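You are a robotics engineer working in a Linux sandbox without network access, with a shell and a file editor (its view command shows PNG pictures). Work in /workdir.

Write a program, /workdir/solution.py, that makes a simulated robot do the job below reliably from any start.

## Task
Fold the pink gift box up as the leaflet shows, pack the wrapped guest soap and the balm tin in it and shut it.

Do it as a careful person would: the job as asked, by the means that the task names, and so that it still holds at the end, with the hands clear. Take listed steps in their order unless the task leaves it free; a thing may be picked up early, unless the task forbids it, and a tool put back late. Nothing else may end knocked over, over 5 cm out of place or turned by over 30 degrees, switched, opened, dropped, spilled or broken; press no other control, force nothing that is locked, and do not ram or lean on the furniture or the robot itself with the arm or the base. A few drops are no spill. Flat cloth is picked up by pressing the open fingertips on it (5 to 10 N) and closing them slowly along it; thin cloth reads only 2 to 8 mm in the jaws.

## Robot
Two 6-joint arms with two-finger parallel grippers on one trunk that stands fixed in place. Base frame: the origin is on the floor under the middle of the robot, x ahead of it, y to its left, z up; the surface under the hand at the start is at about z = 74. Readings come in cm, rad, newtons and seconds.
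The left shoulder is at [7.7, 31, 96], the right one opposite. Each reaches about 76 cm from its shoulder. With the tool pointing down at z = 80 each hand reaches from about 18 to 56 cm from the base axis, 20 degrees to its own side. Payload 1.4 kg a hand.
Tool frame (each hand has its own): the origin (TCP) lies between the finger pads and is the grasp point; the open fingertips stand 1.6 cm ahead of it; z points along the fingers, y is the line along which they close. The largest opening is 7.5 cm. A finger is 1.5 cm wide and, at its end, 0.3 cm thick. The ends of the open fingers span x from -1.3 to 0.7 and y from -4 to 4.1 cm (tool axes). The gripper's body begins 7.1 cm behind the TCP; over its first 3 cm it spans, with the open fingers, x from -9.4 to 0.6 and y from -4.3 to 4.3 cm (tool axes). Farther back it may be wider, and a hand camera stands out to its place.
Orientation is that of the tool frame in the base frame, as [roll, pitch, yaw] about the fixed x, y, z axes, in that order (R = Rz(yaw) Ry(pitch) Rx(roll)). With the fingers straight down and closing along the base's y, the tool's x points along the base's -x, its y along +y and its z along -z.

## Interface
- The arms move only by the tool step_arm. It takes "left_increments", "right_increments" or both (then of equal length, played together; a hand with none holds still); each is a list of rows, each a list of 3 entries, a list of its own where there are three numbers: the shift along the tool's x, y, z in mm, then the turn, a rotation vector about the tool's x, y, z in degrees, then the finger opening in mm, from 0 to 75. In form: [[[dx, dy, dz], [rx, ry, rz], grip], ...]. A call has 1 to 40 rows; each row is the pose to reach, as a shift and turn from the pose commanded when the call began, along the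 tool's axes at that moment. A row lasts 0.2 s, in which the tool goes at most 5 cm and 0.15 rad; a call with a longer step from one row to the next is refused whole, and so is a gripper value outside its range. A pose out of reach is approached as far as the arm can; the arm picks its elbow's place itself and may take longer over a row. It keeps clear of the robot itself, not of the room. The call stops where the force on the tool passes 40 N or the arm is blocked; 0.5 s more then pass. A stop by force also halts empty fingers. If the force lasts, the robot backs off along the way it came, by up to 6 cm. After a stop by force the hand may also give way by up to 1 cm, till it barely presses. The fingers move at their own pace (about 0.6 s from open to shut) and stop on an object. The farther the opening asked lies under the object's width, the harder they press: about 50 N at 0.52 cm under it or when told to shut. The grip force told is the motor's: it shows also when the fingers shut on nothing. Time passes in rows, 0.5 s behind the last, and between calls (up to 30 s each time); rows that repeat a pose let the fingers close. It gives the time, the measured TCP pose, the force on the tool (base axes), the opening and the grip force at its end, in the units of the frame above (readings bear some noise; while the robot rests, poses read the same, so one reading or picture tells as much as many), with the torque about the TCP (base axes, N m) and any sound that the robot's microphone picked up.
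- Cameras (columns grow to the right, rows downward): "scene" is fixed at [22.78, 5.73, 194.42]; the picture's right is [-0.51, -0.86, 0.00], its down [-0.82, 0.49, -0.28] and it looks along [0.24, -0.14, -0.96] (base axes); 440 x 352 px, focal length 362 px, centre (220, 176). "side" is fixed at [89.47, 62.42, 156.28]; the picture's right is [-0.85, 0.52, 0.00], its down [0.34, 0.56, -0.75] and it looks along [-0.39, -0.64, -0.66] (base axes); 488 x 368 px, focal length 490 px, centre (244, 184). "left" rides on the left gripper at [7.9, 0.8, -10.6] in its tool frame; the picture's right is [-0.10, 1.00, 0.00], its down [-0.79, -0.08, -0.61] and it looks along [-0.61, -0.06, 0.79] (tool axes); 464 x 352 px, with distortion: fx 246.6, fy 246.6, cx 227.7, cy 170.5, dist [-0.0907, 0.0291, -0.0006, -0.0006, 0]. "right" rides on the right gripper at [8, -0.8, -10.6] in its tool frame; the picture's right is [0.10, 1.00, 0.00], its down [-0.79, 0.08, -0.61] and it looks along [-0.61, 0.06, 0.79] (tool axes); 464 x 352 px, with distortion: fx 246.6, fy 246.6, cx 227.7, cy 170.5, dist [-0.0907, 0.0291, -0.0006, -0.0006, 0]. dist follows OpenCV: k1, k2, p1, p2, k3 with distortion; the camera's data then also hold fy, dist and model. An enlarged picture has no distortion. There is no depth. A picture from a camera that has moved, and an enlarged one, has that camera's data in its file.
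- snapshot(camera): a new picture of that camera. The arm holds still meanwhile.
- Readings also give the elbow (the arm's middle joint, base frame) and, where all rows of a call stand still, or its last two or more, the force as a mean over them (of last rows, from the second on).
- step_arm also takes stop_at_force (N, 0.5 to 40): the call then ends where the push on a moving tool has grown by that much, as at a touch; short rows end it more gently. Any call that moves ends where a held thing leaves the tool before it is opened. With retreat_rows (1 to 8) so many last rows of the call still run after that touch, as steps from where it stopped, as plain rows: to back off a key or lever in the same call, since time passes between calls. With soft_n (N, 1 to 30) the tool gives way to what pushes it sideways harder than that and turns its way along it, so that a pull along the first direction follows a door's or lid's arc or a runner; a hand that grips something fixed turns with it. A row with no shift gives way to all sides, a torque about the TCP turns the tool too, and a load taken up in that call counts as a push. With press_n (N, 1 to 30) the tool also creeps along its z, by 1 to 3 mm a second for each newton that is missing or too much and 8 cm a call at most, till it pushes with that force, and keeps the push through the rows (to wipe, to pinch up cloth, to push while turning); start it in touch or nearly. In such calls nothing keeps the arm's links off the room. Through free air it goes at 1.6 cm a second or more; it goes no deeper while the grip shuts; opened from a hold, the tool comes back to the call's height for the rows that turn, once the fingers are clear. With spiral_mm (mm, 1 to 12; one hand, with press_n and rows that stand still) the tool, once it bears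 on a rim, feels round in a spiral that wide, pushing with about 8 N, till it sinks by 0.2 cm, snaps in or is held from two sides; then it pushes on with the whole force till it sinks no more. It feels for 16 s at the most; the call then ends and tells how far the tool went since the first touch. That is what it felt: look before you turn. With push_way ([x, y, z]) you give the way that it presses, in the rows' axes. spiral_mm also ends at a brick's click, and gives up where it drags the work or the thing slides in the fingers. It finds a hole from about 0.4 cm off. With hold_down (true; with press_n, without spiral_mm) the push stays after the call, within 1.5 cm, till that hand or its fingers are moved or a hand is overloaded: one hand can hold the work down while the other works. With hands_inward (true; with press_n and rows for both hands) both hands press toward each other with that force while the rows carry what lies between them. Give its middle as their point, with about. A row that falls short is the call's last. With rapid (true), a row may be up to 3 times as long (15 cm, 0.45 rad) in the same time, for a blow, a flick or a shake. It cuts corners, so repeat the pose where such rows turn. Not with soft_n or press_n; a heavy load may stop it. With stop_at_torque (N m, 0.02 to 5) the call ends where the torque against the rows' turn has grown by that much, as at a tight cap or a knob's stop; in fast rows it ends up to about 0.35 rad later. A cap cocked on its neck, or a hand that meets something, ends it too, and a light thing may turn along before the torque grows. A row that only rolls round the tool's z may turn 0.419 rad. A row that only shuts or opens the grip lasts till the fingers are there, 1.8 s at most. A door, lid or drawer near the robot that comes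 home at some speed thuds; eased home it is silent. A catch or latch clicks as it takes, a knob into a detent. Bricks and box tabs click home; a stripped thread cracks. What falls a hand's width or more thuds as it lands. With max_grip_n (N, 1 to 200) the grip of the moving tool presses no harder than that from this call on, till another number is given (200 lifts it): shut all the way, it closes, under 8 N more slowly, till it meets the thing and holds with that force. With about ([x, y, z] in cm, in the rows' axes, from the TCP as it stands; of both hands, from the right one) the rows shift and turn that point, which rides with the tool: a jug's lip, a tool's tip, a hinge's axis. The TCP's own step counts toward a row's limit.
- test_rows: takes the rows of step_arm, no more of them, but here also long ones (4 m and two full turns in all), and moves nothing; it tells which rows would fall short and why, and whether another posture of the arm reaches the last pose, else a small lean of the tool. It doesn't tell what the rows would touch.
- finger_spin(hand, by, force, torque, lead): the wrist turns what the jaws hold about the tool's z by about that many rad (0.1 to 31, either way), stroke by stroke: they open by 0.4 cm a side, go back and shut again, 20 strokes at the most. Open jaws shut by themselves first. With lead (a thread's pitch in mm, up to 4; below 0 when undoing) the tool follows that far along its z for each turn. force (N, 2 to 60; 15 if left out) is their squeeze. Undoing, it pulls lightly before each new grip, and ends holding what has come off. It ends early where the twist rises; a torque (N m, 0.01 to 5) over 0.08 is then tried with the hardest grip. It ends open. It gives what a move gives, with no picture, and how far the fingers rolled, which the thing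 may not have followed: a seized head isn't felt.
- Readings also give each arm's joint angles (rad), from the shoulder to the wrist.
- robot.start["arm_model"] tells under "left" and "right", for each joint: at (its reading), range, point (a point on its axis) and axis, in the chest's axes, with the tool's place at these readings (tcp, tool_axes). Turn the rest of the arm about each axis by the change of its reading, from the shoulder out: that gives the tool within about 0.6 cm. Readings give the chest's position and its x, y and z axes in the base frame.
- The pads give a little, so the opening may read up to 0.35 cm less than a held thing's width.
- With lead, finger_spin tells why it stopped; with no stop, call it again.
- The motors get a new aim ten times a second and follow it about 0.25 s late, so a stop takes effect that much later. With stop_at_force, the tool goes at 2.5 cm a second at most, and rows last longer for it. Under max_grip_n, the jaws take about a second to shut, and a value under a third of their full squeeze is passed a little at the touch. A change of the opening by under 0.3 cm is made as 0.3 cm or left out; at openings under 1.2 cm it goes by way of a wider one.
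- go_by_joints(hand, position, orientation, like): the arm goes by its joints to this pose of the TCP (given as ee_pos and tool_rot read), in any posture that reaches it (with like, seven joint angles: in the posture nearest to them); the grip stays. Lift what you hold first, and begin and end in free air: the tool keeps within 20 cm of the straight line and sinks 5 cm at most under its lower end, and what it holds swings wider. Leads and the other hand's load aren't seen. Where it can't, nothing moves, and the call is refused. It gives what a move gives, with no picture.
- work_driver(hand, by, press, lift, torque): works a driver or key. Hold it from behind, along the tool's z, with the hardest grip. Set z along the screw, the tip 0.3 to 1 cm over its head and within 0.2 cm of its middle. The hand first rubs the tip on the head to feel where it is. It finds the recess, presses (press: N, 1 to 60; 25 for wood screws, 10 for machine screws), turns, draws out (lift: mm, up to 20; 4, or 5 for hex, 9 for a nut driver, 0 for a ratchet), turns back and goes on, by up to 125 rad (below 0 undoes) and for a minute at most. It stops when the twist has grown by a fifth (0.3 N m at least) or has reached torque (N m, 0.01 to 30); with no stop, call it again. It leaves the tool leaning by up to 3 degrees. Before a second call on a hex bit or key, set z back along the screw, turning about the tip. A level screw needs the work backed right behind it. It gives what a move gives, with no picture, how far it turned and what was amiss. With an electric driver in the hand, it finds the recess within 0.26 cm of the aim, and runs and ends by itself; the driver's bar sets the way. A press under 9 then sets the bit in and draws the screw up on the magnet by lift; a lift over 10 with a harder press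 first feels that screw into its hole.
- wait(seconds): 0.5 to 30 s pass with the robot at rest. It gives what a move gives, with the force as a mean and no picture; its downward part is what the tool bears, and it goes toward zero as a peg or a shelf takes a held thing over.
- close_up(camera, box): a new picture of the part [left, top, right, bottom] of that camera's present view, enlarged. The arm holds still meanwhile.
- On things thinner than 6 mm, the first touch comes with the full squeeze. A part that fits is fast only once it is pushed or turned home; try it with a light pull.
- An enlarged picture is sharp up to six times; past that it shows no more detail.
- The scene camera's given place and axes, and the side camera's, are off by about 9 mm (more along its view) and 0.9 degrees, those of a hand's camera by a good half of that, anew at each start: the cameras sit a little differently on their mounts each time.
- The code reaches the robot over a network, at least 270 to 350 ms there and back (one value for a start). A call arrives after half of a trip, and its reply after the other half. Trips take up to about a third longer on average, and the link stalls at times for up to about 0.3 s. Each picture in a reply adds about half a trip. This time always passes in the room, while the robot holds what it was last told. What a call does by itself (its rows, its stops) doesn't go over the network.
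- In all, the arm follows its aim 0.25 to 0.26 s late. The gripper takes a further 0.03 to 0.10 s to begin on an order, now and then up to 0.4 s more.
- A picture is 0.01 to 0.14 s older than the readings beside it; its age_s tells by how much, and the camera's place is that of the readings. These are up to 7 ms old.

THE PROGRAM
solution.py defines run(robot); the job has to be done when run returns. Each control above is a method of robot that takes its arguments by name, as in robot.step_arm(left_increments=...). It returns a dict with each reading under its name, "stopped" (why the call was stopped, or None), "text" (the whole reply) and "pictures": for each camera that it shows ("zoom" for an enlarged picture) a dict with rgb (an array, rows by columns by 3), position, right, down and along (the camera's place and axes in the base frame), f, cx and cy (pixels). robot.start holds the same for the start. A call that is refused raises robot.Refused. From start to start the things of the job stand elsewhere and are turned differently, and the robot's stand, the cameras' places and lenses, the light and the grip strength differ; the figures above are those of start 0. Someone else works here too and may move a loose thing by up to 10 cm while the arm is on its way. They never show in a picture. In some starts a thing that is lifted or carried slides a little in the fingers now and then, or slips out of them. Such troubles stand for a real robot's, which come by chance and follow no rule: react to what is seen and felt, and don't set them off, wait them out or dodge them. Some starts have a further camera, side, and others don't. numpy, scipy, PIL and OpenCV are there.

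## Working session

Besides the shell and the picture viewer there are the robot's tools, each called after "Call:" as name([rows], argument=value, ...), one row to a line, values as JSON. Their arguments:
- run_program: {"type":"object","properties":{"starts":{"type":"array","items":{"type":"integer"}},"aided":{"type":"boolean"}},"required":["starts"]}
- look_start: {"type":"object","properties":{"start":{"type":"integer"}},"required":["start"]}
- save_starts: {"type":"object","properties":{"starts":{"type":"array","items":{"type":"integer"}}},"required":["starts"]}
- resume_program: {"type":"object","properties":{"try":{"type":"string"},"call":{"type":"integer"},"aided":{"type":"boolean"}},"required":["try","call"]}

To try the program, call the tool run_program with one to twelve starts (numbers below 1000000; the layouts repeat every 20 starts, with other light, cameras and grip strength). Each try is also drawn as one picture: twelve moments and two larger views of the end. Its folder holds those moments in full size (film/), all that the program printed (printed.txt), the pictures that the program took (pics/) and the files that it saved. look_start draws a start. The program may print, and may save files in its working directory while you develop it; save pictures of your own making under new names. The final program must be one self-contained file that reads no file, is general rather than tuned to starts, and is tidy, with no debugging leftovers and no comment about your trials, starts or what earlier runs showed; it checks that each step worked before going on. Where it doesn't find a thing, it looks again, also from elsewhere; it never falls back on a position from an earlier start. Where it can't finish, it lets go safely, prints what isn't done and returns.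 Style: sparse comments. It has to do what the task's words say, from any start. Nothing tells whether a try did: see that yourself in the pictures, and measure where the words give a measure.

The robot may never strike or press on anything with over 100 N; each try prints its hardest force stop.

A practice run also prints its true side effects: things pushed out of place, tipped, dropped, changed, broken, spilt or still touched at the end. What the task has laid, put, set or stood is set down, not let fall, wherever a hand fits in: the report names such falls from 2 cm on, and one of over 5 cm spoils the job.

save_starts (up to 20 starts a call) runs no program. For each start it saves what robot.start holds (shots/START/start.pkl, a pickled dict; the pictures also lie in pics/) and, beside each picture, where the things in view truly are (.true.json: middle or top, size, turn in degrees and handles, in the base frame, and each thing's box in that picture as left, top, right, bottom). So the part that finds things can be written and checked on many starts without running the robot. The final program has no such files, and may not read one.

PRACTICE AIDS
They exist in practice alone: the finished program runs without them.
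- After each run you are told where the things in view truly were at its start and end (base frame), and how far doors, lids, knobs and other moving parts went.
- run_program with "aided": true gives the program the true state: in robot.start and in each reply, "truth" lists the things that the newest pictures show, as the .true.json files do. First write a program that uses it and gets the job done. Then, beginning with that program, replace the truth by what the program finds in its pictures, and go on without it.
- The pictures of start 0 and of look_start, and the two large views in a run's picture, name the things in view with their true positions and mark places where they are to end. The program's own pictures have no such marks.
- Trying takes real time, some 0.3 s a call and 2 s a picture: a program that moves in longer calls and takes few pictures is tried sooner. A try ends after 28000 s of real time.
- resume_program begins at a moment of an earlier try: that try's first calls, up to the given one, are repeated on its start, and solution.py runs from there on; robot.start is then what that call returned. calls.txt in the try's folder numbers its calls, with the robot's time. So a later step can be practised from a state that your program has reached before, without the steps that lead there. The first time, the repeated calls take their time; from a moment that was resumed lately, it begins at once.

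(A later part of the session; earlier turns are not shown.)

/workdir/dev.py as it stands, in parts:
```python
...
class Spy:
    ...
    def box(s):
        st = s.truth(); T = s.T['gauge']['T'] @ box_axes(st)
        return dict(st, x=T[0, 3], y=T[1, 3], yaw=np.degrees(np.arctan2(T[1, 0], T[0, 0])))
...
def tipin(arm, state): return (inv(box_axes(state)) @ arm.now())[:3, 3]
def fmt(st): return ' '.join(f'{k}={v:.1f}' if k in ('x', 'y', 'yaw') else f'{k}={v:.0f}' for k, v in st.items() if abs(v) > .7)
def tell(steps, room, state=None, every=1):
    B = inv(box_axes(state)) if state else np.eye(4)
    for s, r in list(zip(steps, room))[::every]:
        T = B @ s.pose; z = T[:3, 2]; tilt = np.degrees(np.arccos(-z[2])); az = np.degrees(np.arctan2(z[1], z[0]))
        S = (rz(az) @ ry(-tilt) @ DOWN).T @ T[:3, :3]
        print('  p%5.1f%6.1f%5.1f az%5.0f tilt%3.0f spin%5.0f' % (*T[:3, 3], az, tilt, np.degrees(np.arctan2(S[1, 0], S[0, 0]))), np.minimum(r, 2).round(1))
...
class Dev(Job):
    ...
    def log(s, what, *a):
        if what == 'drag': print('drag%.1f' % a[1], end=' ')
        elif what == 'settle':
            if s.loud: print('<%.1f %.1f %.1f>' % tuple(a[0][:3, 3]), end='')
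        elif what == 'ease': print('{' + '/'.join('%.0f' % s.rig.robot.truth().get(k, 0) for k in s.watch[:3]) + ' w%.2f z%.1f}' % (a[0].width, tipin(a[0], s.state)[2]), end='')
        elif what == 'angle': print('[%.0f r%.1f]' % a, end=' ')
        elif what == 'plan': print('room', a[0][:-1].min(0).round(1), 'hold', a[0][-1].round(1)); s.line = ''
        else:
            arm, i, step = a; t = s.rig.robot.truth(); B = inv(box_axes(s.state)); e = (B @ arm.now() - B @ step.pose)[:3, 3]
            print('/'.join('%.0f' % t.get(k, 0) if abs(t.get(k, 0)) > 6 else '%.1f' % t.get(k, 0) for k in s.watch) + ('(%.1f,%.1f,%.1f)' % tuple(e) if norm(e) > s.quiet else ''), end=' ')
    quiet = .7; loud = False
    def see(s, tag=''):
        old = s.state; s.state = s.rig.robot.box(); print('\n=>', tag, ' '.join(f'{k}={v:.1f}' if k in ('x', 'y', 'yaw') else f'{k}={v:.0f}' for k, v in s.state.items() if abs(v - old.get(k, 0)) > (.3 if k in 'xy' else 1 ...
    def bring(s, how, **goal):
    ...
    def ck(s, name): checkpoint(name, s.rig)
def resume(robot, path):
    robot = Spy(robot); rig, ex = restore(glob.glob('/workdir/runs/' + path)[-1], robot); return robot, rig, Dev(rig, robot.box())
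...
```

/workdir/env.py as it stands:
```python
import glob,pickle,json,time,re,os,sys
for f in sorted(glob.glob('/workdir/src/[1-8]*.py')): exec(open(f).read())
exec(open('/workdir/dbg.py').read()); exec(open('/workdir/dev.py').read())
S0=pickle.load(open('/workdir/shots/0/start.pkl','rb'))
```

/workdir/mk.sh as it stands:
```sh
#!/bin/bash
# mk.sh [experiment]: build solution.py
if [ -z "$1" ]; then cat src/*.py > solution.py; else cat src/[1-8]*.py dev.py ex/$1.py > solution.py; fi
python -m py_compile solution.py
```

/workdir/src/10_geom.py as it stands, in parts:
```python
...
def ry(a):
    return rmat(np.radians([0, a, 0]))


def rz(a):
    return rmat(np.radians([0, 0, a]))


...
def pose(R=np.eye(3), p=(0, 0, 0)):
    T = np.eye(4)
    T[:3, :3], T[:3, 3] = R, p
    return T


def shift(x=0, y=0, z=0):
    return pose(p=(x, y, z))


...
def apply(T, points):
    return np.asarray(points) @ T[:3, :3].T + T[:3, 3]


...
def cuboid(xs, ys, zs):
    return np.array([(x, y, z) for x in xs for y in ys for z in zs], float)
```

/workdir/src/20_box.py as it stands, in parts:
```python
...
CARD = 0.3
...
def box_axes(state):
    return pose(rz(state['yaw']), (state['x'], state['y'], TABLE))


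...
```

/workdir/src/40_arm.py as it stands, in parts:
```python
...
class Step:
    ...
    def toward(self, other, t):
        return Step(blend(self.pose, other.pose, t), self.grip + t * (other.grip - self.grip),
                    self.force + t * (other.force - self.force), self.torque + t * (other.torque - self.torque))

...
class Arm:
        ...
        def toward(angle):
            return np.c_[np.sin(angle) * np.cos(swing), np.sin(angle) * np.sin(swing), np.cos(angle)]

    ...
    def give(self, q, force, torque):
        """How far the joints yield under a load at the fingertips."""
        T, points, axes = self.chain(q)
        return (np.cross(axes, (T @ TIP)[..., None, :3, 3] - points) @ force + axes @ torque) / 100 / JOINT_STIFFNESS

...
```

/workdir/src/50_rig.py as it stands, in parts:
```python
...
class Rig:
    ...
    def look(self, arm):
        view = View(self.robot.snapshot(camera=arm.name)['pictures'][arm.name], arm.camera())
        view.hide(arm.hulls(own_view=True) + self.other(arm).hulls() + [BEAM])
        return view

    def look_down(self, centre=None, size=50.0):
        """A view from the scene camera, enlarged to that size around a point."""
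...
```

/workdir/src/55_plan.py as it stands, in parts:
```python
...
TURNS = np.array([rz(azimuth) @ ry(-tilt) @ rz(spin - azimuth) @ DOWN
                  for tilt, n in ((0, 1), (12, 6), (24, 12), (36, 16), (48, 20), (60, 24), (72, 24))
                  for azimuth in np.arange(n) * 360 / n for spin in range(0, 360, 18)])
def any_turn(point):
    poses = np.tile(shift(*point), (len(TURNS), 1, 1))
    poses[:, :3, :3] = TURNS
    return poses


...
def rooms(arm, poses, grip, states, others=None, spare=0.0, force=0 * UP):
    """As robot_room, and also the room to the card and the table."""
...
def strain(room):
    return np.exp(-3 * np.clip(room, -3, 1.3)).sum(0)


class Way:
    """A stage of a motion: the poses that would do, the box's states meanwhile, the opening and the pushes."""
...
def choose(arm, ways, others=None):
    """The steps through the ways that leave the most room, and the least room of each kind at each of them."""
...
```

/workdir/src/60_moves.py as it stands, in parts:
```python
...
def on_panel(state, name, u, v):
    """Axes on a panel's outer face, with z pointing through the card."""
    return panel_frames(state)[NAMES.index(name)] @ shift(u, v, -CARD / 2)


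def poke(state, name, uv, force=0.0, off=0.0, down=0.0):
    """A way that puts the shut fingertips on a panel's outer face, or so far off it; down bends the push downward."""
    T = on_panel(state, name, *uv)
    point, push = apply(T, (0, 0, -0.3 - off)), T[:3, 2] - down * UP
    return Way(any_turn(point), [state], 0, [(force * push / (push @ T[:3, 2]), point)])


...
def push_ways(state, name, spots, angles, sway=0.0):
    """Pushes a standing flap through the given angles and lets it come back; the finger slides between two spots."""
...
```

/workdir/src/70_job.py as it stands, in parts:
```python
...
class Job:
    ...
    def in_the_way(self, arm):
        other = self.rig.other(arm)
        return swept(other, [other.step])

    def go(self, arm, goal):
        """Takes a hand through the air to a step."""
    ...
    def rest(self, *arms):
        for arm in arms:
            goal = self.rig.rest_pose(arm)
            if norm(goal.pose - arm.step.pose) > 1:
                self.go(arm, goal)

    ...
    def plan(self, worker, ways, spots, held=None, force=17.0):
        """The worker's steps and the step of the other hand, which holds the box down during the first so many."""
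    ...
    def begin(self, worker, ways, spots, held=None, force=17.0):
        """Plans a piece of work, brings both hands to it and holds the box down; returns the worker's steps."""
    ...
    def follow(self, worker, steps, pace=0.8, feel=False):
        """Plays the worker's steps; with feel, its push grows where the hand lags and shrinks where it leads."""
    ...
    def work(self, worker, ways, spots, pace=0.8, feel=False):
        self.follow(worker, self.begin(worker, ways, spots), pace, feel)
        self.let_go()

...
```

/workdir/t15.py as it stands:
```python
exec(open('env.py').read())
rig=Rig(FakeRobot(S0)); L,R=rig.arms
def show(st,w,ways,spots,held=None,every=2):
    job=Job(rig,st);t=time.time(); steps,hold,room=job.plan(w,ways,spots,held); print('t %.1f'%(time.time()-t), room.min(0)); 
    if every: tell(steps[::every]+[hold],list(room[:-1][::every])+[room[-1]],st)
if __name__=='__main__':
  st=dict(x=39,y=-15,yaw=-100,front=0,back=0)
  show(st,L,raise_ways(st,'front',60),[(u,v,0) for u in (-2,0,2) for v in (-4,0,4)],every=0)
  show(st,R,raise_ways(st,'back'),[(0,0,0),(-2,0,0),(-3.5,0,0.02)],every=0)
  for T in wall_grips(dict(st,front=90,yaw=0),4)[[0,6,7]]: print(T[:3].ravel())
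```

```bash
cd /workdir && cat >> src/60_moves.py <<'EOF'



def rim_spots(k):
    return cuboid((-2, 0, 2), (8.55 * k,), (7.1,))


def tuck_ways(state, v=0.0):
    """Brings the lid down by its tuck, bends the tuck over the front wall, lifts it and sets its edge inside."""
    def way(lid, tuck, push=0.0, drag=0.0, off=0.0):
        folds = {**state, 'lid': lid, 'tuck': tuck, 'wingL': 90, 'wingR': 90}
        T = on_panel(folds, 'tuck', 23.3 + np.interp(tuck, (80, 110), (4.8, 4.3)), v)
        point = apply(T, (0, 0, -0.3 - off))
        return Way(any_turn(point), [folds], 0, [(T[:3, :3] @ (drag, 0, push), point)])

    lid, tuck = state.get('lid', 0), state.get('tuck', 0)
    ways = [way(lid, tuck, off=1.5), way(lid, tuck)]
    ways += [way(a, tuck + 4, 1.7) for a in (15, 30, 45, 60, 75, 87) if a > lid + 7]
    ways += [way(88, 20, 6), way(86, 45, 6.5), way(83, 62, 6.5, -1.5), way(77, 78, 5.6, -2.4), way(68, 89, 5.2, -1.8),
             way(56, 99, 5.4, -1.4), way(53, 106, 5.6, -0.8), way(53, 114, 5.8, -0.3), way(59, 113, 5.4, 0.6),
             way(65, 109, 4.6, 1.2)]
    return ways + [way(65, 104, 1.5, 0.8), way(65, 103), way(65, 103, off=1.5)]


def lid_ways(state):
    """Presses the lid home."""
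    angles = [(state['lid'], 0, 1.5), (state['lid'], 0, 0), (76, 4, 0), (84, 6, 0), (92, 9, 0), (93, 12, 0), (90, 2, 0), (88, 0, 0), (88, 0, 2)]
    return [poke({**state, 'lid': a, 'tuck': 95}, 'lid', (21.8, 0), force, off, 0.5) for a, force, off in angles]
EOF
cat > t24.py <<'EOF'
exec(open('t15.py').read().split("if __name__")[0])
base={'back':89,'front':91,'lid':3,'tuck':1}
for S in 'LR': base.update({n+S:90 for n in ('outer','top','inner','front ear','back ear','wing')})
for x,y,yaw in ((40,-21,0),(40,-8,0),(40,-15,-30),(40,-15,30),(44,-15,0)):
  st=dict(base,x=x,y=y,yaw=yaw)
  for w,k in ((R,1),(L,-1)):
    job=Job(rig,st); t=time.time(); steps,hold,room=job.plan(w,tuck_ways(st),rim_spots(k)); print(x,y,yaw,w.name,room[:-1].min(0).round(1),room[-1].round(1),'%.1f'%(time.time()-t))
    if (x,y,w)==(40,-21,R): tell(steps[::2]+[hold],list(room[:-1][::2])+[room[-1]],st)
EOF
python t24.py
```

```text
40 -21 0 right [1.5 1.8 2.  0.9] [1.5 4.3 1.7 1.4] 4.0
  p  7.1   0.0 22.7 az    0 tilt 24 spin  -90 [2. 2. 2. 2.]
  p  2.0   0.0 22.2 az    0 tilt 12 spin  -90 [1.5 2.  2.  1.2]
  p -5.1   0.0 18.2 az    0 tilt 12 spin  -90 [2. 2. 2. 2.]
  p -9.3   0.0 11.3 az    0 tilt 12 spin  -90 [2. 2. 2. 2.]
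  p -9.8   0.0  6.5 az    0 tilt 12 spin  -90 [2. 2. 2. 2.]
  p -8.2   0.0  4.8 az    0 tilt 24 spin  -90 [1.8 1.9 2.  2. ]
  p -6.5   0.0  7.1 az    0 tilt 24 spin  -90 [2. 2. 2. 2.]
  p -4.8   0.0  9.7 az    0 tilt 24 spin  -90 [2. 2. 2. 2.]
  p -4.5   0.0  8.5 az    0 tilt 24 spin  -90 [2. 2. 2. 2.]
  p -5.3   0.0  7.5 az    0 tilt 24 spin  -90 [2. 2. 2. 2.]
  p -6.9   0.0  7.8 az    0 tilt 24 spin  -90 [2. 2. 2. 2.]
  p  2.0   8.6  7.1 az  -90 tilt 36 spin  -72 [1.5 2.  1.7 1.4]
40 -21 0 left [0.8 1.4 2.  0.8] [1.9 4.3 1.5 1.2] 4.0
40 -8 0 right [1.  1.6 2.  0.9] [1.3 4.4 1.7 1.4] 4.6
40 -8 0 left [1.3 1.3 2.  0.9] [1.5 5.9 1.8 1.4] 4.7
40 -15 -30 right [1.1 1.3 2.  1.2] [1.5 5.5 1.5 2.1] 4.1
40 -15 -30 left [2.1 1.5 2.  0.4] [1.3 1.2 1.3 2.1] 5.0
40 -15 30 right [1.1 1.3 2.  1.1] [1.  1.5 1.5 1.6] 4.5
40 -15 30 left [1.3 1.3 2.  1.3] [1.4 5.9 1.8 1.6] 4.3
44 -15 0 right [1.1 1.5 2.  0.9] [1.4 5.5 2.  1.4] 4.5
44 -15 0 left [1.  1.2 2.  0.8] [1.3 3.3 2.  1.9] 4.2
```

```bash
cd /workdir && cat > ex/e29.py <<'EOF'
def run(robot):
    robot,rig,job=resume(robot,'063_start4/ck_w2.pkl'); L,R=rig.arms; job.quiet=1.0; print(fmt(job.state))
    job.watch=('lid','tuck','wingL','wingR')
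    job.work(R,tuck_ways(job.state),rim_spots(1),feel=True); job.see(); job.ck('t')
    rig.look(R); rig.look(L)
    steps,room=choose(R,lid_ways(job.state),job.in_the_way(R)); job.go(R,steps[0]); job.follow(R,steps[1:]); job.see()
    job.rest(L,R); rig.look_down(np.array([39,-20,80.]),30); robot.wait(seconds=10); job.see()
EOF
./mk.sh e29
```

```text
(no output)
```

Call:
resume_program(try="063_start4", call=472, aided=true)

```text
start 4: the program crashed; ended at 1165 s after 19 calls; force stops 1, the hardest at 40 N; side effects: none; picture: runs/064_start4/film.png
truly, at the start (base frame, cm): pink gift box middle [32.2, -17.3, 74.1], turned -93.0 degrees; wrapped guest soap middle [43.8, 26.1, 75.4], turned -95.0 degrees; pink gift box inside top [32.6, -17.4, 74.3], turned -93.0 degrees; balm tin middle [43.0, 16.8, 75.3], turned -95.0 degrees; pink gift box back wall middle [41.2, -17.8, 74.1], turned to -0.0 degrees (shut 90.0, open 0.0); pink gift box left inner wall middle [33.1, 2.3, 74.1], turned to 0.0 degrees (shut 90.0, open 0.0); pink gift box left wall top middle [32.9, -1.4, 74.1], turned to 0.0 degrees (shut 90.0, open 0.0); pink gift box left back ear middle [41.6, -6.8, 74.1], turned to 0.0 degrees (shut 90.0, open 0.0); pink gift box left outer wall middle [32.7, -5.1, 74.1], turned to -0.0 degrees (shut 90.0, open 0.0); pink gift box front wall middle [23.1, -16.9, 74.1], turned to -0.0 degrees (shut 90.0, open 0.0); pink gift box right back ear middle [40.5, -28.8, 74.1], turned to 0.0 degrees (shut 90.0, open 0.0); pink gift box right outer wall middle [31.6, -29.6, 74.1], turned to -0.0 degrees (shut 90.0, open 0.0); pink gift box lid middle [50.1, -18.2, 74.1], turned to -0.0 degrees (shut 90.0, open 0.0); pink gift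 box left front ear middle [23.8, -5.9, 74.1], turned to -0.0 degrees (shut 90.0, open 0.0); pink gift box left lid wing middle [50.6, -8.0, 74.1], turned to 0.0 degrees (shut 90.0, open 0.0); bamboo tray middle [43.4, 22.0, 74.6], turned -95.0 degrees
truly, at the end (base frame, cm): pink gift box middle [44.8, -20.3, 74.1], turned -91.0 degrees; wrapped guest soap middle [43.8, 26.1, 75.4], turned -95.0 degrees; pink gift box inside top [45.2, -20.3, 74.3], turned -91.0 degrees; balm tin middle [43.0, 16.8, 75.3], turned -95.0 degrees; pink gift box left lid wing middle [44.6, -12.6, 82.2], turned to 88.4 degrees (shut 90.0, open 0.0); pink gift box left wall top middle [44.9, -11.8, 81.0], turned to 89.1 degrees (shut 90.0, open 0.0); pink gift box tuck flap middle [38.8, -20.3, 88.7], turned to 14.2 degrees (shut 90.0, open 0.0); pink gift box left outer wall middle [44.9, -11.5, 77.6], turned to 89.6 degrees (shut 90.0, open 0.0); pink gift box left inner wall middle [44.9, -12.2, 77.6], turned to 90.3 degrees (shut 90.0, open 0.0); pink gift box lid middle [46.0, -20.3, 84.2], turned to 52.7 degrees (shut 90.0, open 0.0); pink gift box front wall middle [39.2, -20.3, 77.5], turned to 90.9 degrees (shut 90.0, open 0.0); pink gift box right lid wing middle [44.4, -28.1, 82.2], turned to 88.4 degrees (shut 90.0, open 0.0); pink gift box back wall middle [50.4, -20.4, 77.6], turned to 90.6 degrees (shut 90.0, open 0.0); pink gift box right wall top middle [44.7, -28.8, 81.0], turned to 83.1 degrees (shut 90.0, open 0.0); pink gift box right front ear middle [41.7, -28.8, 77.4], turned to 89.5 degrees (shut 90.0, open 0.0); pink gift box right inner wall middle [44.7, -28.5, 77.7], turned to 96.2 degrees (shut 90.0, open 0.0)
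truly, parts that move: pink gift box back wall turns from 90 (shut) to 0 (open) degrees: -0 at the start, -0 to 91.1 on the way, 90.6 at the end; pink gift box left inner wall turns from 90 (shut) to 0 (open) degrees: 0 at the start, 0 to 90.3 on the way, 90.3 at the end; pink gift box left wall top turns from 90 (shut) to 0 (open) degrees: 0 at the start, 0 to 89.3 on the way, 89.1 at the end; pink gift box left back ear turns from 90 (shut) to 0 (open) degrees: 0 at the start, 0 to 89.5 on the way, 89.5 at the end; pink gift box left outer wall turns from 90 (shut) to 0 (open) degrees: -0 at the start, -0 to 89.7 on the way, 89.6 at the end; pink gift box front wall turns from 90 (shut) to 0 (open) degrees: -0 at the start, -0 to 91.1 on the way, 90.9 at the end; pink gift box right back ear turns from 90 (shut) to 0 (open) degrees: 0 at the start, 0 to 89.5 on the way, 89.5 at the end; pink gift box right outer wall turns from 90 (shut) to 0 (open) degrees: -0 at the start, -0 to 89.6 on the way, 89.6 at the end
x=40.7 y=-20.5 back=89 innerL=90 topL=89 back earL=90 outerL=90 front=91 back earR=90 outerR=90 lid=2 front earL=90 wingL=88 innerR=96 topR=83 front earR=90 wingR=83
room [1.3 1.3 2.  0.9] hold [1.4 4.5 2.  1.4]
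4.2/0.7/88/83 15/3.5/88/83 27/4.3/88/86 43/4.2/88/88 57/4.2/88/88 71/4.1/89/89 83/4.0/89/89 88/9/89/89 87/31/89/89 88/33/89/89  [490]>> stopped in row 3 (left hand): the force on the tool passed its limit at 40 N (the readings are from after the 
Traceback (most recent call last):
  File "solution.py", line 1484, in run
    job.work(R,tuck_ways(job.state),rim_spots(1),feel=True); job.see(); job.ck('t')
    ~~~~~~~~^^^^^^^^^^^^^^^^^^^^^^^^^^^^^^^^^^^^^^^^^^^^^^^
  File "solution.py", line 1337, in work
    self.follow(worker, self.begin(worker, ways, spots), pace, feel)
    ~~~~~~~~~~~^^^^^^^^^^^^^^^^^^^^^^^^^^^^^^^^^^^^^^^^^^^^^^^^^^^^^
  File "solution.py", line 1323, in follow
    raise Trouble('a move was cut short')
<run_path>.Trouble: a move was cut short
```

View /workdir/runs/064_start4/film.png

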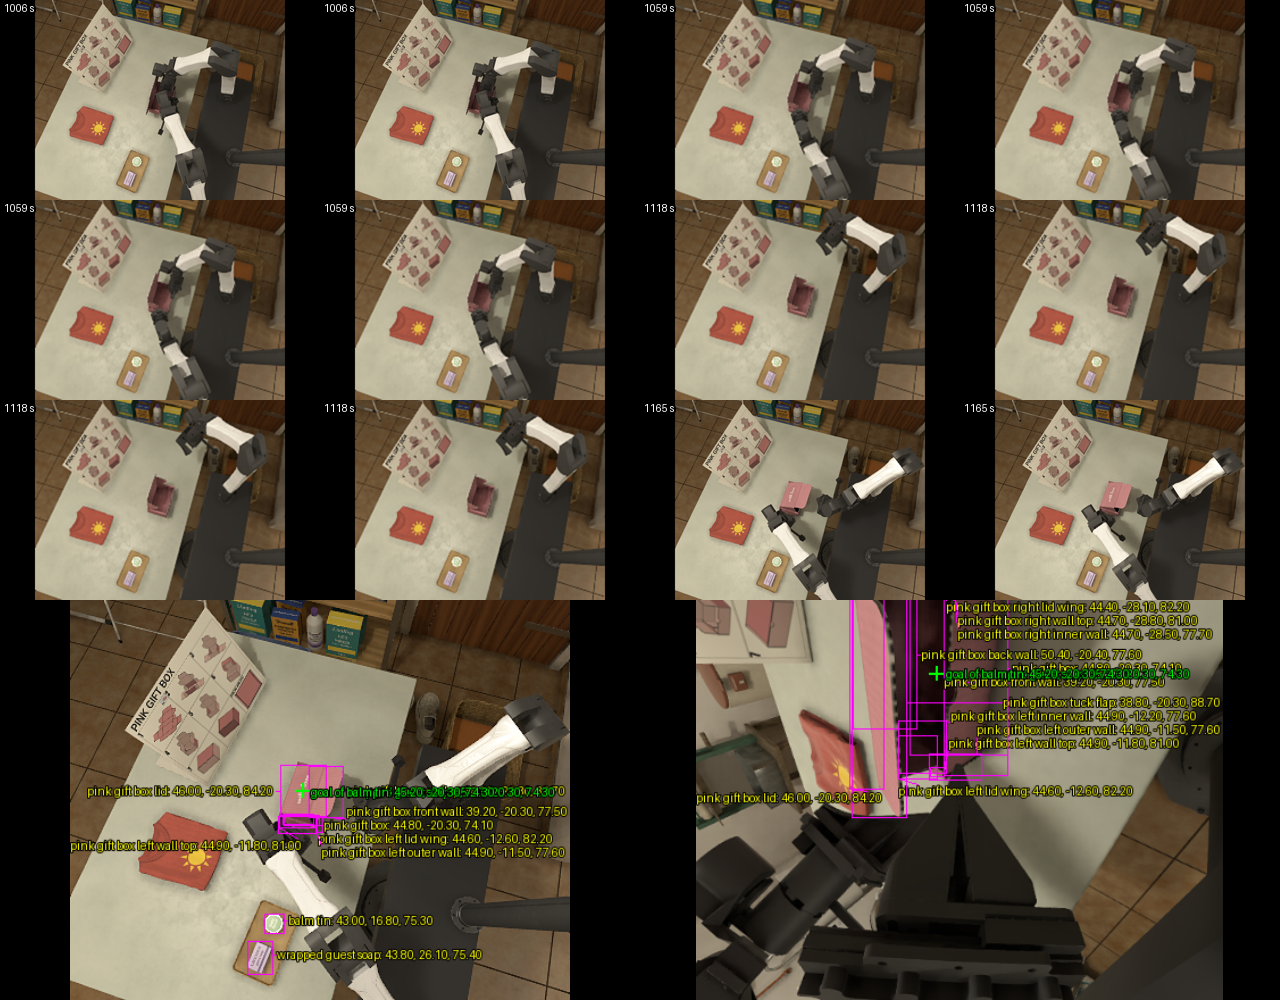

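```bash
cd /workdir && tail -22 runs/064_start4/calls.txt; ls runs/064_start4/film; grep -v '^ *File\|^    ' runs/064_start4/printed.txt | head
```

```text
470 1114.1 s step_arm
471 1118.4 s step_arm
472 1118.8 s close_up
473 1128.2 s step_arm
474 1130.5 s step_arm
475 1131.7 s step_arm
476 1136.2 s step_arm
477 1138.5 s step_arm
478 1139.8 s step_arm
479 1143.0 s step_arm
480 1144.2 s step_arm
481 1146.1 s step_arm
482 1148.2 s step_arm
483 1150.2 s step_arm
484 1152.3 s step_arm
485 1154.3 s step_arm
486 1156.2 s step_arm
487 1157.4 s step_arm
488 1158.9 s step_arm
489 1160.1 s step_arm
490 1161.6 s step_arm
491 1164.7 s step_arm
00_1006s.png
01_1006s.png
02_1059s.png
03_1059s.png
04_1059s.png
05_1059s.png
06_1118s.png
07_1118s.png
08_1118s.png
09_1118s.png
10_1165s.png
11_1165s.png
x=40.7 y=-20.5 back=89 innerL=90 topL=89 back earL=90 outerL=90 front=91 back earR=90 outerR=90 lid=2 front earL=90 wingL=88 innerR=96 topR=83 front earR=90 wingR=83
room [1.3 1.3 2.  0.9] hold [1.4 4.5 2.  1.4]
4.2/0.7/88/83 15/3.5/88/83 27/4.3/88/86 43/4.2/88/88 57/4.2/88/88 71/4.1/89/89 83/4.0/89/89 88/9/89/89 87/31/89/89 88/33/89/89  [490]>> stopped in row 3 (left hand): the force on the tool passed its limit at 40 N (the readings are from after the 
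Traceback (most recent call last):
<run_path>.Trouble: a move was cut short
```

```bash
cd /workdir && python - <<'EOF'
s=open('dev.py').read()
s=s.replace("""if norm(e) > s.quiet else ''), end=' ')
""","""if norm(e) > s.quiet else ''), end=' ')
            if s.loud:
                b = s.rig.robot.box(); print('| w', tipin(arm, b).round(1), arm.force.round(0), *[('h', tipin(h, b).round(1), h.force.round(0)) for h in s.holds][:1] and ['h', tipin(list(s.holds)[0], b).round(2), list(s.holds)[0].force.round(0)], 'box %.1f %.1f %.0f' % tuple(b[k] - s.state[k] for k in ('x', 'y', 'yaw')))
""")
open('dev.py','w').write(s)
EOF
cat > ex/e29.py <<'EOF'
def run(robot):
    robot,rig,job=resume(robot,'063_start4/ck_w2.pkl'); L,R=rig.arms; job.quiet=1.0
    job.watch=('lid','tuck')
    steps=job.begin(R,tuck_ways(job.state),rim_spots(1)); print(tipin(L,job.state)); rig.look(L)
    job.follow(R,steps[:6],feel=True); job.loud=True
    try:
        for s in steps[6:11]:
            job.follow(R,[s]); rig.look(L)
    except Trouble: pass
EOF
./mk.sh e29
```

```text
(no output)
```

Call:
resume_program(try="063_start4", call=472, aided=true)

```text
start 4: the program ran to its end; ended at 1166 s after 25 calls; force stops 0; side effects: gift box flap is still touched; gift box left side is still touched; gift box left roll is still touched; picture: runs/065_start4/film.png
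truly, at the start (base frame, cm): pink gift box middle [32.2, -17.3, 74.1], turned -93.0 degrees; wrapped guest soap middle [43.8, 26.1, 75.4], turned -95.0 degrees; pink gift box inside top [32.6, -17.4, 74.3], turned -93.0 degrees; balm tin middle [43.0, 16.8, 75.3], turned -95.0 degrees; pink gift box back wall middle [41.2, -17.8, 74.1], turned to -0.0 degrees (shut 90.0, open 0.0); pink gift box left inner wall middle [33.1, 2.3, 74.1], turned to 0.0 degrees (shut 90.0, open 0.0); pink gift box left wall top middle [32.9, -1.4, 74.1], turned to 0.0 degrees (shut 90.0, open 0.0); pink gift box left back ear middle [41.6, -6.8, 74.1], turned to 0.0 degrees (shut 90.0, open 0.0); pink gift box left outer wall middle [32.7, -5.1, 74.1], turned to -0.0 degrees (shut 90.0, open 0.0); pink gift box front wall middle [23.1, -16.9, 74.1], turned to -0.0 degrees (shut 90.0, open 0.0); pink gift box right back ear middle [40.5, -28.8, 74.1], turned to 0.0 degrees (shut 90.0, open 0.0); pink gift box right outer wall middle [31.6, -29.6, 74.1], turned to -0.0 degrees (shut 90.0, open 0.0); pink gift box lid middle [50.1, -18.2, 74.1], turned to -0.0 degrees (shut 90.0, open 0.0); pink gift box left front ear middle [23.8, -5.9, 74.1], turned to -0.0 degrees (shut 90.0, open 0.0); pink gift box left lid wing middle [50.6, -8.0, 74.1], turned to 0.0 degrees (shut 90.0, open 0.0); bamboo tray middle [43.4, 22.0, 74.6], turned -95.0 degrees
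truly, at the end (base frame, cm): pink gift box middle [41.3, -21.3, 74.1], turned -84.0 degrees; wrapped guest soap middle [43.8, 26.1, 75.4], turned -95.0 degrees; pink gift box inside top [41.7, -21.2, 74.3], turned -84.0 degrees; balm tin middle [43.0, 16.8, 75.3], turned -95.0 degrees; pink gift box tuck flap middle [33.1, -22.1, 80.5], turned to 20.0 degrees (shut 90.0, open 0.0); pink gift box left wall top middle [40.4, -12.8, 81.0], turned to 89.2 degrees (shut 90.0, open 0.0); pink gift box left lid wing middle [40.5, -13.6, 78.7], turned to 89.0 degrees (shut 90.0, open 0.0); pink gift box left outer wall middle [40.3, -12.5, 77.6], turned to 89.6 degrees (shut 90.0, open 0.0); pink gift box front wall middle [35.7, -21.9, 77.5], turned to 90.8 degrees (shut 90.0, open 0.0); pink gift box lid middle [41.4, -21.2, 81.2], turned to 87.5 degrees (shut 90.0, open 0.0); pink gift box back wall middle [46.9, -20.7, 77.6], turned to 89.9 degrees (shut 90.0, open 0.0); pink gift box right lid wing middle [42.2, -29.0, 78.7], turned to 89.0 degrees (shut 90.0, open 0.0); pink gift box right wall top middle [42.2, -29.7, 81.0], turned to 83.3 degrees (shut 90.0, open 0.0); pink gift box right inner wall middle [42.1, -29.4, 77.7], turned to 96.0 degrees (shut 90.0, open 0.0); pink gift box right outer wall middle [42.2, -30.1, 77.6], turned to 89.6 degrees (shut 90.0, open 0.0); bamboo tray middle [43.4, 22.0, 74.6], turned -95.0 degrees
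truly, parts that move: pink gift box back wall turns from 90 (shut) to 0 (open) degrees: -0 at the start, -0 to 91.1 on the way, 89.9 at the end; pink gift box left inner wall turns from 90 (shut) to 0 (open) degrees: 0 at the start, 0 to 0 on the way, 0 at the end; pink gift box left wall top turns from 90 (shut) to 0 (open) degrees: 0 at the start, 0 to 89.2 on the way, 89.2 at the end; pink gift box left back ear turns from 90 (shut) to 0 (open) degrees: 0 at the start, 0 to 0 on the way, 0 at the end; pink gift box left outer wall turns from 90 (shut) to 0 (open) degrees: -0 at the start, -0 to 89.6 on the way, 89.6 at the end; pink gift box front wall turns from 90 (shut) to 0 (open) degrees: -0 at the start, -0 to 91.1 on the way, 90.8 at the end; pink gift box right back ear turns from 90 (shut) to 0 (open) degrees: 0 at the start, 0 to 89.5 on the way, 89.5 at the end; pink gift box right outer wall turns from 90 (shut) to 0 (open) degrees: -0 at the start, -0 to 89.6 on the way, 89.6 at the end
room [1.3 1.3 2.  0.9] hold [1.4 4.5 2.  1.4]
[1.88 9.03 6.44]
4.4/0.7 15/3.7 27/4.4 42/4.4 57/4.4 72/4.4 83/4.3 | w [-9.9 -0.   8.3] [ 1. -0.  2.] h [1.82 9.01 6.45] [-1. -1. 17.] box 0.0 0.0 -0
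88/9 | w [-9.8 -0.1  6.5] [-2. -1.  6.] h [1.82 9.01 6.45] [-0.  0. 16.] box 0.0 0.0 -0
87/32 | w [-9.3  0.   5. ] [-1. -0.  6.] h [1.8  8.99 6.45] [ 2.  0. 17.] box 0.0 0.0 -0
87/40 | w [-8.7  0.   4.7] [-14.  -3.   3.] h [1.62 9.02 6.42] [-4.  4. 16.] box 0.2 -0.1 1
88/21(2.1,0.3,1.8) | w [-6.3  1.2  7.2] [-0.  1. -3.] h [1.59 9.17 6.39] [ 1.  1. 16.] box 1.2 -0.3 6
```

```bash
cd /workdir
cat > t25.py <<'EOF'
exec(open('t15.py').read().split("if __name__")[0])
base={'back':89,'front':91,'lid':3,'tuck':1}
for S in 'LR': base.update({n+S:90 for n in ('outer','top','inner','front ear','back ear')})
def tuck_grips(state,v):
    T=on_panel(state,'tuck',23.3+3.2,v)@shift(z=CARD/2)
    return np.array([T@pose(ry(-90)@rz(90)@ry(lean)@rz(spin)) for lean in range(-75,76,15) for spin in (0,180)])
for x,y,yaw in ((40,-21,0),(40,-8,0),(40,-15,-30),(40,-15,30),(36,-15,0)):
  st=dict(base,x=x,y=y,yaw=yaw)
  states=[dict(st,lid=l,tuck=t) for l,t in ((0,0),(0,30),(-4,60),(-8,85),(-10,108))]
  for w in (R,L):
    poses=np.array([np.concatenate([tuck_grips(s,v) for v in (-4.5,0,4.5)]) for s in states])
    room=np.array([rooms(w,p,1.0,[dict(s,tuck=180)]) for p,s in zip(poses,states)])
    worst=room.min(0); i=np.argmin(strain(worst)); print(x,y,yaw,w.name,worst[:,i].round(1),'v',(-4.5,0,4.5)[i//22],'lean',-75+15*(i%22//2),'spin',i%2, (worst.min(0)>.7).sum())
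EOF
python t25.py
```

```text
40 -21 0 right [-0.9  3.8  2.  -0.6] v 4.5 lean 60 spin 0 0
40 -21 0 left [0.7 3.2 2.  2.3] v 4.5 lean -75 spin 0 0
40 -8 0 right [-0.2  4.8  2.  -0.1] v -4.5 lean 75 spin 0 0
40 -8 0 left [0.1 1.2 2.  2.5] v -4.5 lean -45 spin 0 0
40 -15 -30 right [-1.3  1.4  2.  -0.1] v -4.5 lean 75 spin 0 0
40 -15 -30 left [-1.   4.7  2.  -1.1] v -4.5 lean -75 spin 1 0
40 -15 30 right [-0.7  2.2  2.  -0.6] v -4.5 lean -60 spin 1 0
40 -15 30 left [0.6 1.1 2.  2.5] v -4.5 lean -45 spin 0 0
36 -15 0 right [-0.6  3.4  2.  -1.1] v 4.5 lean 75 spin 0 0
36 -15 0 left [0.5 1.  2.  0.2] v -4.5 lean -60 spin 0 0
```

```bash
cd /workdir && python - <<'EOF'
s=open('src/60_moves.py').read()
s=s[:s.index('def rim_spots')]
s+='''def rim_spots(k):
    return cuboid((-2, 0, 2), (8.45 * k,), (7.1,))


def brush(state, v, facing, force=0.0, slope=0.0, off=0.0):
    """Sets the side of the shut fingers against the tuck's edge; it faces, and pushes, so many degrees downward."""
    B = box_axes(state)[:3, :3]
    ends, roots = cuboid((0.6, -0.6), (-0.3, 0.3), (0,)), cuboid((0.6, -3.8), (-1.6, 1.6), (-5,))
    normal, push = (B @ ry(a)[:, 0] for a in (facing, slope))
    point = on_panel(state, 'tuck', 29.4, v)[:3, 3] - off * normal
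    marks, ridges = ((TURNS @ rows.T).transpose(0, 2, 1) for rows in (0.6 * ends + 0.4 * roots, roots - ends))
    first = np.arange(len(TURNS)), np.argmax(marks @ normal, 1)
    ridge = ridges[first] @ B
    miss = abs(np.degrees(np.arctan2(ridge[:, 0], ridge[:, 2])) - facing)
    good = (miss < 8) & (abs(ridge[:, 1]) < 0.7 * ridge[:, 2])
    poses = [pose(R, point - mark) for R, mark in zip(TURNS[good], marks[first][good])]
    return Way(poses, [{**state, 'tuck': state['tuck'] + 20}], 0, [(force * push, point)], 15, 0.01 * miss[good])


def tuck_ways(state, v):
    """Brings the tuck down on the front wall, bends it over that wall and folds it on while the lid comes back up."""
    def way(lid, tuck, *push, **off):
        return brush({**state, 'lid': lid, 'tuck': tuck, 'wingL': 90, 'wingR': 90}, v, *push, **off)

    lid, tuck = state['lid'], state.get('tuck', 0)
    ways = [way(lid, tuck, 35, off=1.5), way(lid, tuck, 35)]
    ways += [way(a, tuck + 3, 35, 2.5, 125 - a) for a in (60, 75, 86) if a > lid + 5]
    ways += [way(88, 18, 35, 6.2, 48), way(87, 36, 30, 6, 25), way(84, 56, 20, 5.3, 5), way(78, 76, 12, 4.6, 2),
             way(66, 89, 10, 4.4, 6), way(54, 94, 10, 4.4, 10), way(45, 102, 12, 4.4, 14)]
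    return ways + [way(45, 85, 15, 2.2, 15), way(47, 60, 20), way(47, 50, 20, off=1.5)]


def tuck_in_ways(state, v):
    """Folds the creased tuck under the lid and sets its edge inside the front wall."""
    def way(lid, tuck, push=0.0, drag=0.0, off=0.0):
        folds = {**state, 'lid': lid, 'tuck': tuck, 'wingL': 90, 'wingR': 90}
        T = on_panel(folds, 'tuck', 27.5, v)
        point = apply(T, (0, 0, -0.3 - off))
        return Way(any_turn(point), [folds], 0, [(T[:3, :3] @ (drag, 0, push), point)])

    lid, tuck = state['lid'], state['tuck']
    ways = [way(lid, tuck, off=1.5), way(lid, tuck), way(54, 72, 2.4, -1), way(54, 88, 4.2, -1.3), way(52, 102, 5.6, -1),
            way(52, 114, 5.9, 0), way(58, 113, 5.6, 0.7), way(65, 109, 4.8, 1.2)]
    return ways + [way(65, 104, 1.5, 0.8), way(65, 103), way(65, 103, off=1.5)]


def lid_ways(state):
    """Presses the lid home."""
    angles = [(state['lid'], 0, 1.5), (state['lid'], 0, 0), (76, 4, 0), (84, 6, 0), (92, 9, 0), (93, 12, 0), (90, 2, 0), (88, 0, 0), (88, 0, 2)]
    return [poke({**state, 'lid': a, 'tuck': 95}, 'lid', (21.8, 0), force, off, 0.5) for a, force, off in angles]


def lower_ways(state, v):
    """Brings the lid down, wings inside, so that it stays half shut."""
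    folds = {**state, 'wingL': 90, 'wingR': 90}
    return push_ways(folds, 'lid', [(25.0, v), (22, v)], (15, 30, 45, 60, 75, 86))
'''
open('src/60_moves.py','w').write(s)
EOF
cat > t24.py <<'EOF'
exec(open('t15.py').read().split("if __name__")[0])
base={'back':89,'front':91,'lid':3,'tuck':1}
for S in 'LR': base.update({n+S:90 for n in ('outer','top','inner','front ear','back ear','wing')})
for x,y,yaw in ((40,-21,0),(40,-8,0)):
  for w,k in ((R,1),(L,-1)):
   for f,d in ((lower_ways,{}),(tuck_ways,dict(lid=50)),(tuck_in_ways,dict(lid=50,tuck=50))):
    st=dict(base,x=x,y=y,yaw=yaw,**d) if 0 else {**base,'x':x,'y':y,'yaw':yaw,**d}
    job=Job(rig,st); t=time.time(); steps,hold,room=job.plan(w,f(st,3*k),rim_spots(k)); print(x,y,yaw,w.name,f.__name__,room[:-1].min(0).round(1),room[-1].round(1),'%.1f'%(time.time()-t))
    if (x,y,w,f)==(40,-21,R,tuck_ways): tell(steps[::2]+[hold],list(room[:-1][::2])+[room[-1]],st)
EOF
python t24.py
```

```text
40 -21 0 right lower_ways [ 1.2  1.3  2.  -0.1] [1.1 3.9 1.7 4.1] 1.6
40 -21 0 right tuck_ways [1.3 2.6 2.  1.3] [1.5 4.3 1.6 2.2] 2.0
  p-10.1   2.7 16.8 az  112 tilt 36 spin   40 [1.3 2.  2.  2. ]
  p-10.8   2.7 13.3 az  112 tilt 36 spin   40 [1.9 2.  2.  2. ]
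  p-13.0   2.7  6.0 az  112 tilt 36 spin   40 [2. 2. 2. 2.]
  p-12.1   2.2  2.5 az  120 tilt 24 spin   48 [1.7 2.  2.  1.8]
  p -8.6   2.3  1.4 az   60 tilt 24 spin  -12 [2.  2.  2.  1.4]
  p -7.2   2.3  5.8 az   60 tilt 24 spin  -12 [2.  2.  2.  1.8]
  p -7.5   2.3  8.4 az   60 tilt 24 spin  -12 [2. 2. 2. 2.]
  p-10.9   2.4 12.1 az   90 tilt 24 spin   18 [2. 2. 2. 2.]
  p  2.0   8.4  7.1 az  -90 tilt 36 spin  -72 [1.5 2.  1.6 2. ]
40 -21 0 right tuck_in_ways [1.3 1.  2.  3.7] [1.8 4.  1.3 1.7] 2.3
40 -21 0 left lower_ways [ 0.2  2.7  2.  -0.2] [1.5 3.6 1.4 2. ] 1.1
40 -21 0 left tuck_ways [1.2 1.1 2.  1. ] [1.4 5.7 1.2 1.2] 3.1
40 -21 0 left tuck_in_ways [1.6 1.7 2.  2.4] [1.4 5.7 1.9 1.4] 2.5
40 -8 0 right lower_ways [0.5 2.7 2.  0. ] [1.1 2.8 1.3 4.3] 1.6
40 -8 0 right tuck_ways [2.1 2.6 2.  1.3] [1.3 4.4 1.3 2.2] 2.6
40 -8 0 right tuck_in_ways [2.4 1.4 2.  3.7] [2.  4.6 1.7 1.9] 2.7
40 -8 0 left lower_ways [0.9 3.2 2.  0. ] [1.1 6.  1.3 2. ] 1.3
40 -8 0 left tuck_ways [2.2 2.6 2.  1.3] [1.6 5.8 1.  1.3] 3.1
40 -8 0 left tuck_in_ways [3.  1.4 2.  3.7] [1.3 5.7 1.1 1.7] 2.7
```

```bash
cd /workdir && python - <<'EOF'
s=open('src/60_moves.py').read()
s=s[:s.index('def lower_ways')]
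s+='''def lower_ways(state, v):
    """Brings the lid down by its tuck, wings inside, so that it stays half shut."""
    def way(lid, force=0.0, off=0.0):
        return poke({**state, 'lid': lid, 'tuck': state.get('tuck', 0) + 2 * force, 'wingL': 90, 'wingR': 90},
                    'tuck', (28.1, v), force, off)

    now = state.get('lid', 0)
    ways = [way(now, off=1.5), way(now)] + [way(a, 1.8) for a in (15, 30, 45, 60, 75, 87) if a > now + 7]
    return ways + [way(70, 0.6), way(52), way(50, off=1.5)]
'''
open('src/60_moves.py','w').write(s)
EOF
cat > ex/e29.py <<'EOF'
def run(robot):
    robot,rig,job=resume(robot,'063_start4/ck_w2.pkl'); L,R=rig.arms; job.quiet=1.0
    job.watch=('lid','tuck')
    job.work(R,lower_ways(job.state,2),rim_spots(1),feel=True); job.see(); job.ck('l'); job.loud=True
    job.work(R,tuck_ways(job.state,3),rim_spots(1),feel=True); job.see(); job.ck('t'); job.loud=False
    job.work(R,tuck_in_ways(job.state,3),rim_spots(1),feel=True); job.see(); job.ck('i')
    steps,room=choose(R,lid_ways(job.state),job.in_the_way(R)); job.go(R,steps[0]); job.follow(R,steps[1:]); job.see()
    job.rest(L,R); rig.look_down(np.array([39,-20,80.]),30); robot.wait(seconds=10); job.see()
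EOF
./mk.sh e29
```

```text
(no output)
```

Call:
resume_program(try="063_start4", call=472, aided=true)

```text
start 4: the program crashed; ended at 1192 s after 30 calls; force stops 0; side effects: none; picture: runs/066_start4/film.png
truly, at the start (base frame, cm): pink gift box middle [32.2, -17.3, 74.1], turned -93.0 degrees; wrapped guest soap middle [43.8, 26.1, 75.4], turned -95.0 degrees; pink gift box inside top [32.6, -17.4, 74.3], turned -93.0 degrees; balm tin middle [43.0, 16.8, 75.3], turned -95.0 degrees; pink gift box back wall middle [41.2, -17.8, 74.1], turned to -0.0 degrees (shut 90.0, open 0.0); pink gift box left inner wall middle [33.1, 2.3, 74.1], turned to 0.0 degrees (shut 90.0, open 0.0); pink gift box left wall top middle [32.9, -1.4, 74.1], turned to 0.0 degrees (shut 90.0, open 0.0); pink gift box left back ear middle [41.6, -6.8, 74.1], turned to 0.0 degrees (shut 90.0, open 0.0); pink gift box left outer wall middle [32.7, -5.1, 74.1], turned to -0.0 degrees (shut 90.0, open 0.0); pink gift box front wall middle [23.1, -16.9, 74.1], turned to -0.0 degrees (shut 90.0, open 0.0); pink gift box right back ear middle [40.5, -28.8, 74.1], turned to 0.0 degrees (shut 90.0, open 0.0); pink gift box right outer wall middle [31.6, -29.6, 74.1], turned to -0.0 degrees (shut 90.0, open 0.0); pink gift box lid middle [50.1, -18.2, 74.1], turned to -0.0 degrees (shut 90.0, open 0.0); pink gift box left front ear middle [23.8, -5.9, 74.1], turned to -0.0 degrees (shut 90.0, open 0.0); pink gift box left lid wing middle [50.6, -8.0, 74.1], turned to 0.0 degrees (shut 90.0, open 0.0); bamboo tray middle [43.4, 22.0, 74.6], turned -95.0 degrees
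truly, at the end (base frame, cm): pink gift box middle [41.4, -21.5, 74.1], turned -94.0 degrees; wrapped guest soap middle [43.8, 26.1, 75.4], turned -95.0 degrees; pink gift box inside top [41.8, -21.5, 74.3], turned -94.0 degrees; balm tin middle [43.0, 16.8, 75.3], turned -95.0 degrees; pink gift box left lid wing middle [41.6, -13.7, 82.0], turned to 88.4 degrees (shut 90.0, open 0.0); pink gift box left wall top middle [42.0, -13.0, 81.0], turned to 89.2 degrees (shut 90.0, open 0.0); pink gift box left outer wall middle [42.1, -12.6, 77.6], turned to 89.6 degrees (shut 90.0, open 0.0); pink gift box left inner wall middle [42.0, -13.4, 77.6], turned to 90.2 degrees (shut 90.0, open 0.0); pink gift box tuck flap middle [35.2, -21.0, 88.4], turned to 13.0 degrees (shut 90.0, open 0.0); pink gift box front wall middle [35.9, -21.1, 77.5], turned to 90.9 degrees (shut 90.0, open 0.0); pink gift box lid middle [42.5, -21.5, 84.1], turned to 54.2 degrees (shut 90.0, open 0.0); pink gift box back wall middle [47.0, -21.9, 77.6], turned to 90.7 degrees (shut 90.0, open 0.0); pink gift box right lid wing middle [40.5, -29.2, 82.0], turned to 88.4 degrees (shut 90.0, open 0.0); pink gift box right wall top middle [40.8, -30.0, 81.0], turned to 83.0 degrees (shut 90.0, open 0.0); pink gift box right inner wall middle [40.9, -29.6, 77.7], turned to 96.4 degrees (shut 90.0, open 0.0); pink gift box right outer wall middle [40.8, -30.3, 77.6], turned to 89.6 degrees (shut 90.0, open 0.0)
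truly, parts that move: pink gift box back wall turns from 90 (shut) to 0 (open) degrees: -0 at the start, -0 to 91.1 on the way, 90.7 at the end; pink gift box left inner wall turns from 90 (shut) to 0 (open) degrees: 0 at the start, 0 to 90.2 on the way, 90.2 at the end; pink gift box left wall top turns from 90 (shut) to 0 (open) degrees: 0 at the start, 0 to 89.2 on the way, 89.2 at the end; pink gift box left back ear turns from 90 (shut) to 0 (open) degrees: 0 at the start, 0 to 0 on the way, 0 at the end; pink gift box left outer wall turns from 90 (shut) to 0 (open) degrees: -0 at the start, -0 to 90.3 on the way, 89.6 at the end; pink gift box front wall turns from 90 (shut) to 0 (open) degrees: -0 at the start, -0 to 91 on the way, 90.9 at the end; pink gift box right back ear turns from 90 (shut) to 0 (open) degrees: 0 at the start, 0 to 0 on the way, 0 at the end; pink gift box right outer wall turns from 90 (shut) to 0 (open) degrees: -0 at the start, -0 to 89.6 on the way, 89.6 at the end
room [1.2 2.5 2.  0.9] hold [1.4 4.5 1.4 1.3]
4.9/0.7 16/4.0 29/4.1 43/4.1 57/4.1 72/4.0 84/3.9 68/2.9 50/1.6 48/1.6 
=>  back=91 lid=48 wingR=88
## checkpoint l call 489 t=1161
room [1.4 1.2 2.  1.5] hold [1.2 4.5 1.4 4. ]
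<-0.2 0.2 0.4><-0.0 0.1 0.2><-0.1 -0.2 -0.1>48/1.5 | w [-9.6  2.3 16. ] [-2. -1. -0.] h [2.05 8.34 6.79] [-0.  0. 18.] box 0.0 0.0 -0
60/1.5 | w [-11.5   2.4  12.9] [1. 1. 1.] h [2.05 8.34 6.79] [ 0.  0. 17.] box 0.0 0.0 -0
74/2.3 | w [-13.1   2.5   8.9] [-1. -1.  2.] h [2.08 8.33 6.78] [-0. -0. 17.] box 0.0 0.0 0
85/3.1 | w [-13.6   2.5   5.6] [-4. -2.  1.] h [2.1  8.33 6.78] [-1.  1. 18.] box 0.0 0.0 0
89/15 | w [-13.3   2.4   3.3] [-8. -2.  4.] h [2.08 8.31 6.77] [-0.  0. 17.] box 0.0 0.0 0
 [501]>> stopped in row 3 (left hand): the arm was blocked
Traceback (most recent call last):
  File "solution.py", line 1523, in run
    job.work(R,tuck_ways(job.state,3),rim_spots(1),feel=True); job.see(); job.ck('t'); job.loud=False
    ~~~~~~~~^^^^^^^^^^^^^^^^^^^^^^^^^^^^^^^^^^^^^^^^^^^^^^^^^
  File "solution.py", line 1373, in work
    self.follow(worker, self.begin(worker, ways, spots), pace, feel)
    ~~~~~~~~~~~^^^^^^^^^^^^^^^^^^^^^^^^^^^^^^^^^^^^^^^^^^^^^^^^^^^^^
  File "solution.py", line 1359, in follow
    raise Trouble('a move was cut short')
<run_path>.Trouble: a move was cut short
```

```bash
cd /workdir && grep -i 'stopped' runs/066_start4/printed.txt; cat > ex/e30.py <<'EOF'
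def run(robot):
    robot,rig,job=resume(robot,'066_start4/ck_l.pkl'); L,R=rig.arms; job.quiet=1.0
    job.watch=('lid','tuck')
    steps=job.begin(R,tuck_ways(job.state,3),rim_spots(1)); job.follow(R,steps[:5],feel=True); job.loud=True; job.ck('m')
    h=job.holds[L]; print('q',L.q,'give',L.give(L.q,h.force,h.torque))
    try:
        for a,b in zip(steps[4:8],steps[5:9]):
            job.follow(R,[a.toward(b,t) for t in (.33,.67,1)])
    except Trouble: print(robot.last['text'][:300])
EOF
./mk.sh e30
```

```text
 [501]>> stopped in row 3 (left hand): the arm was blocked
```

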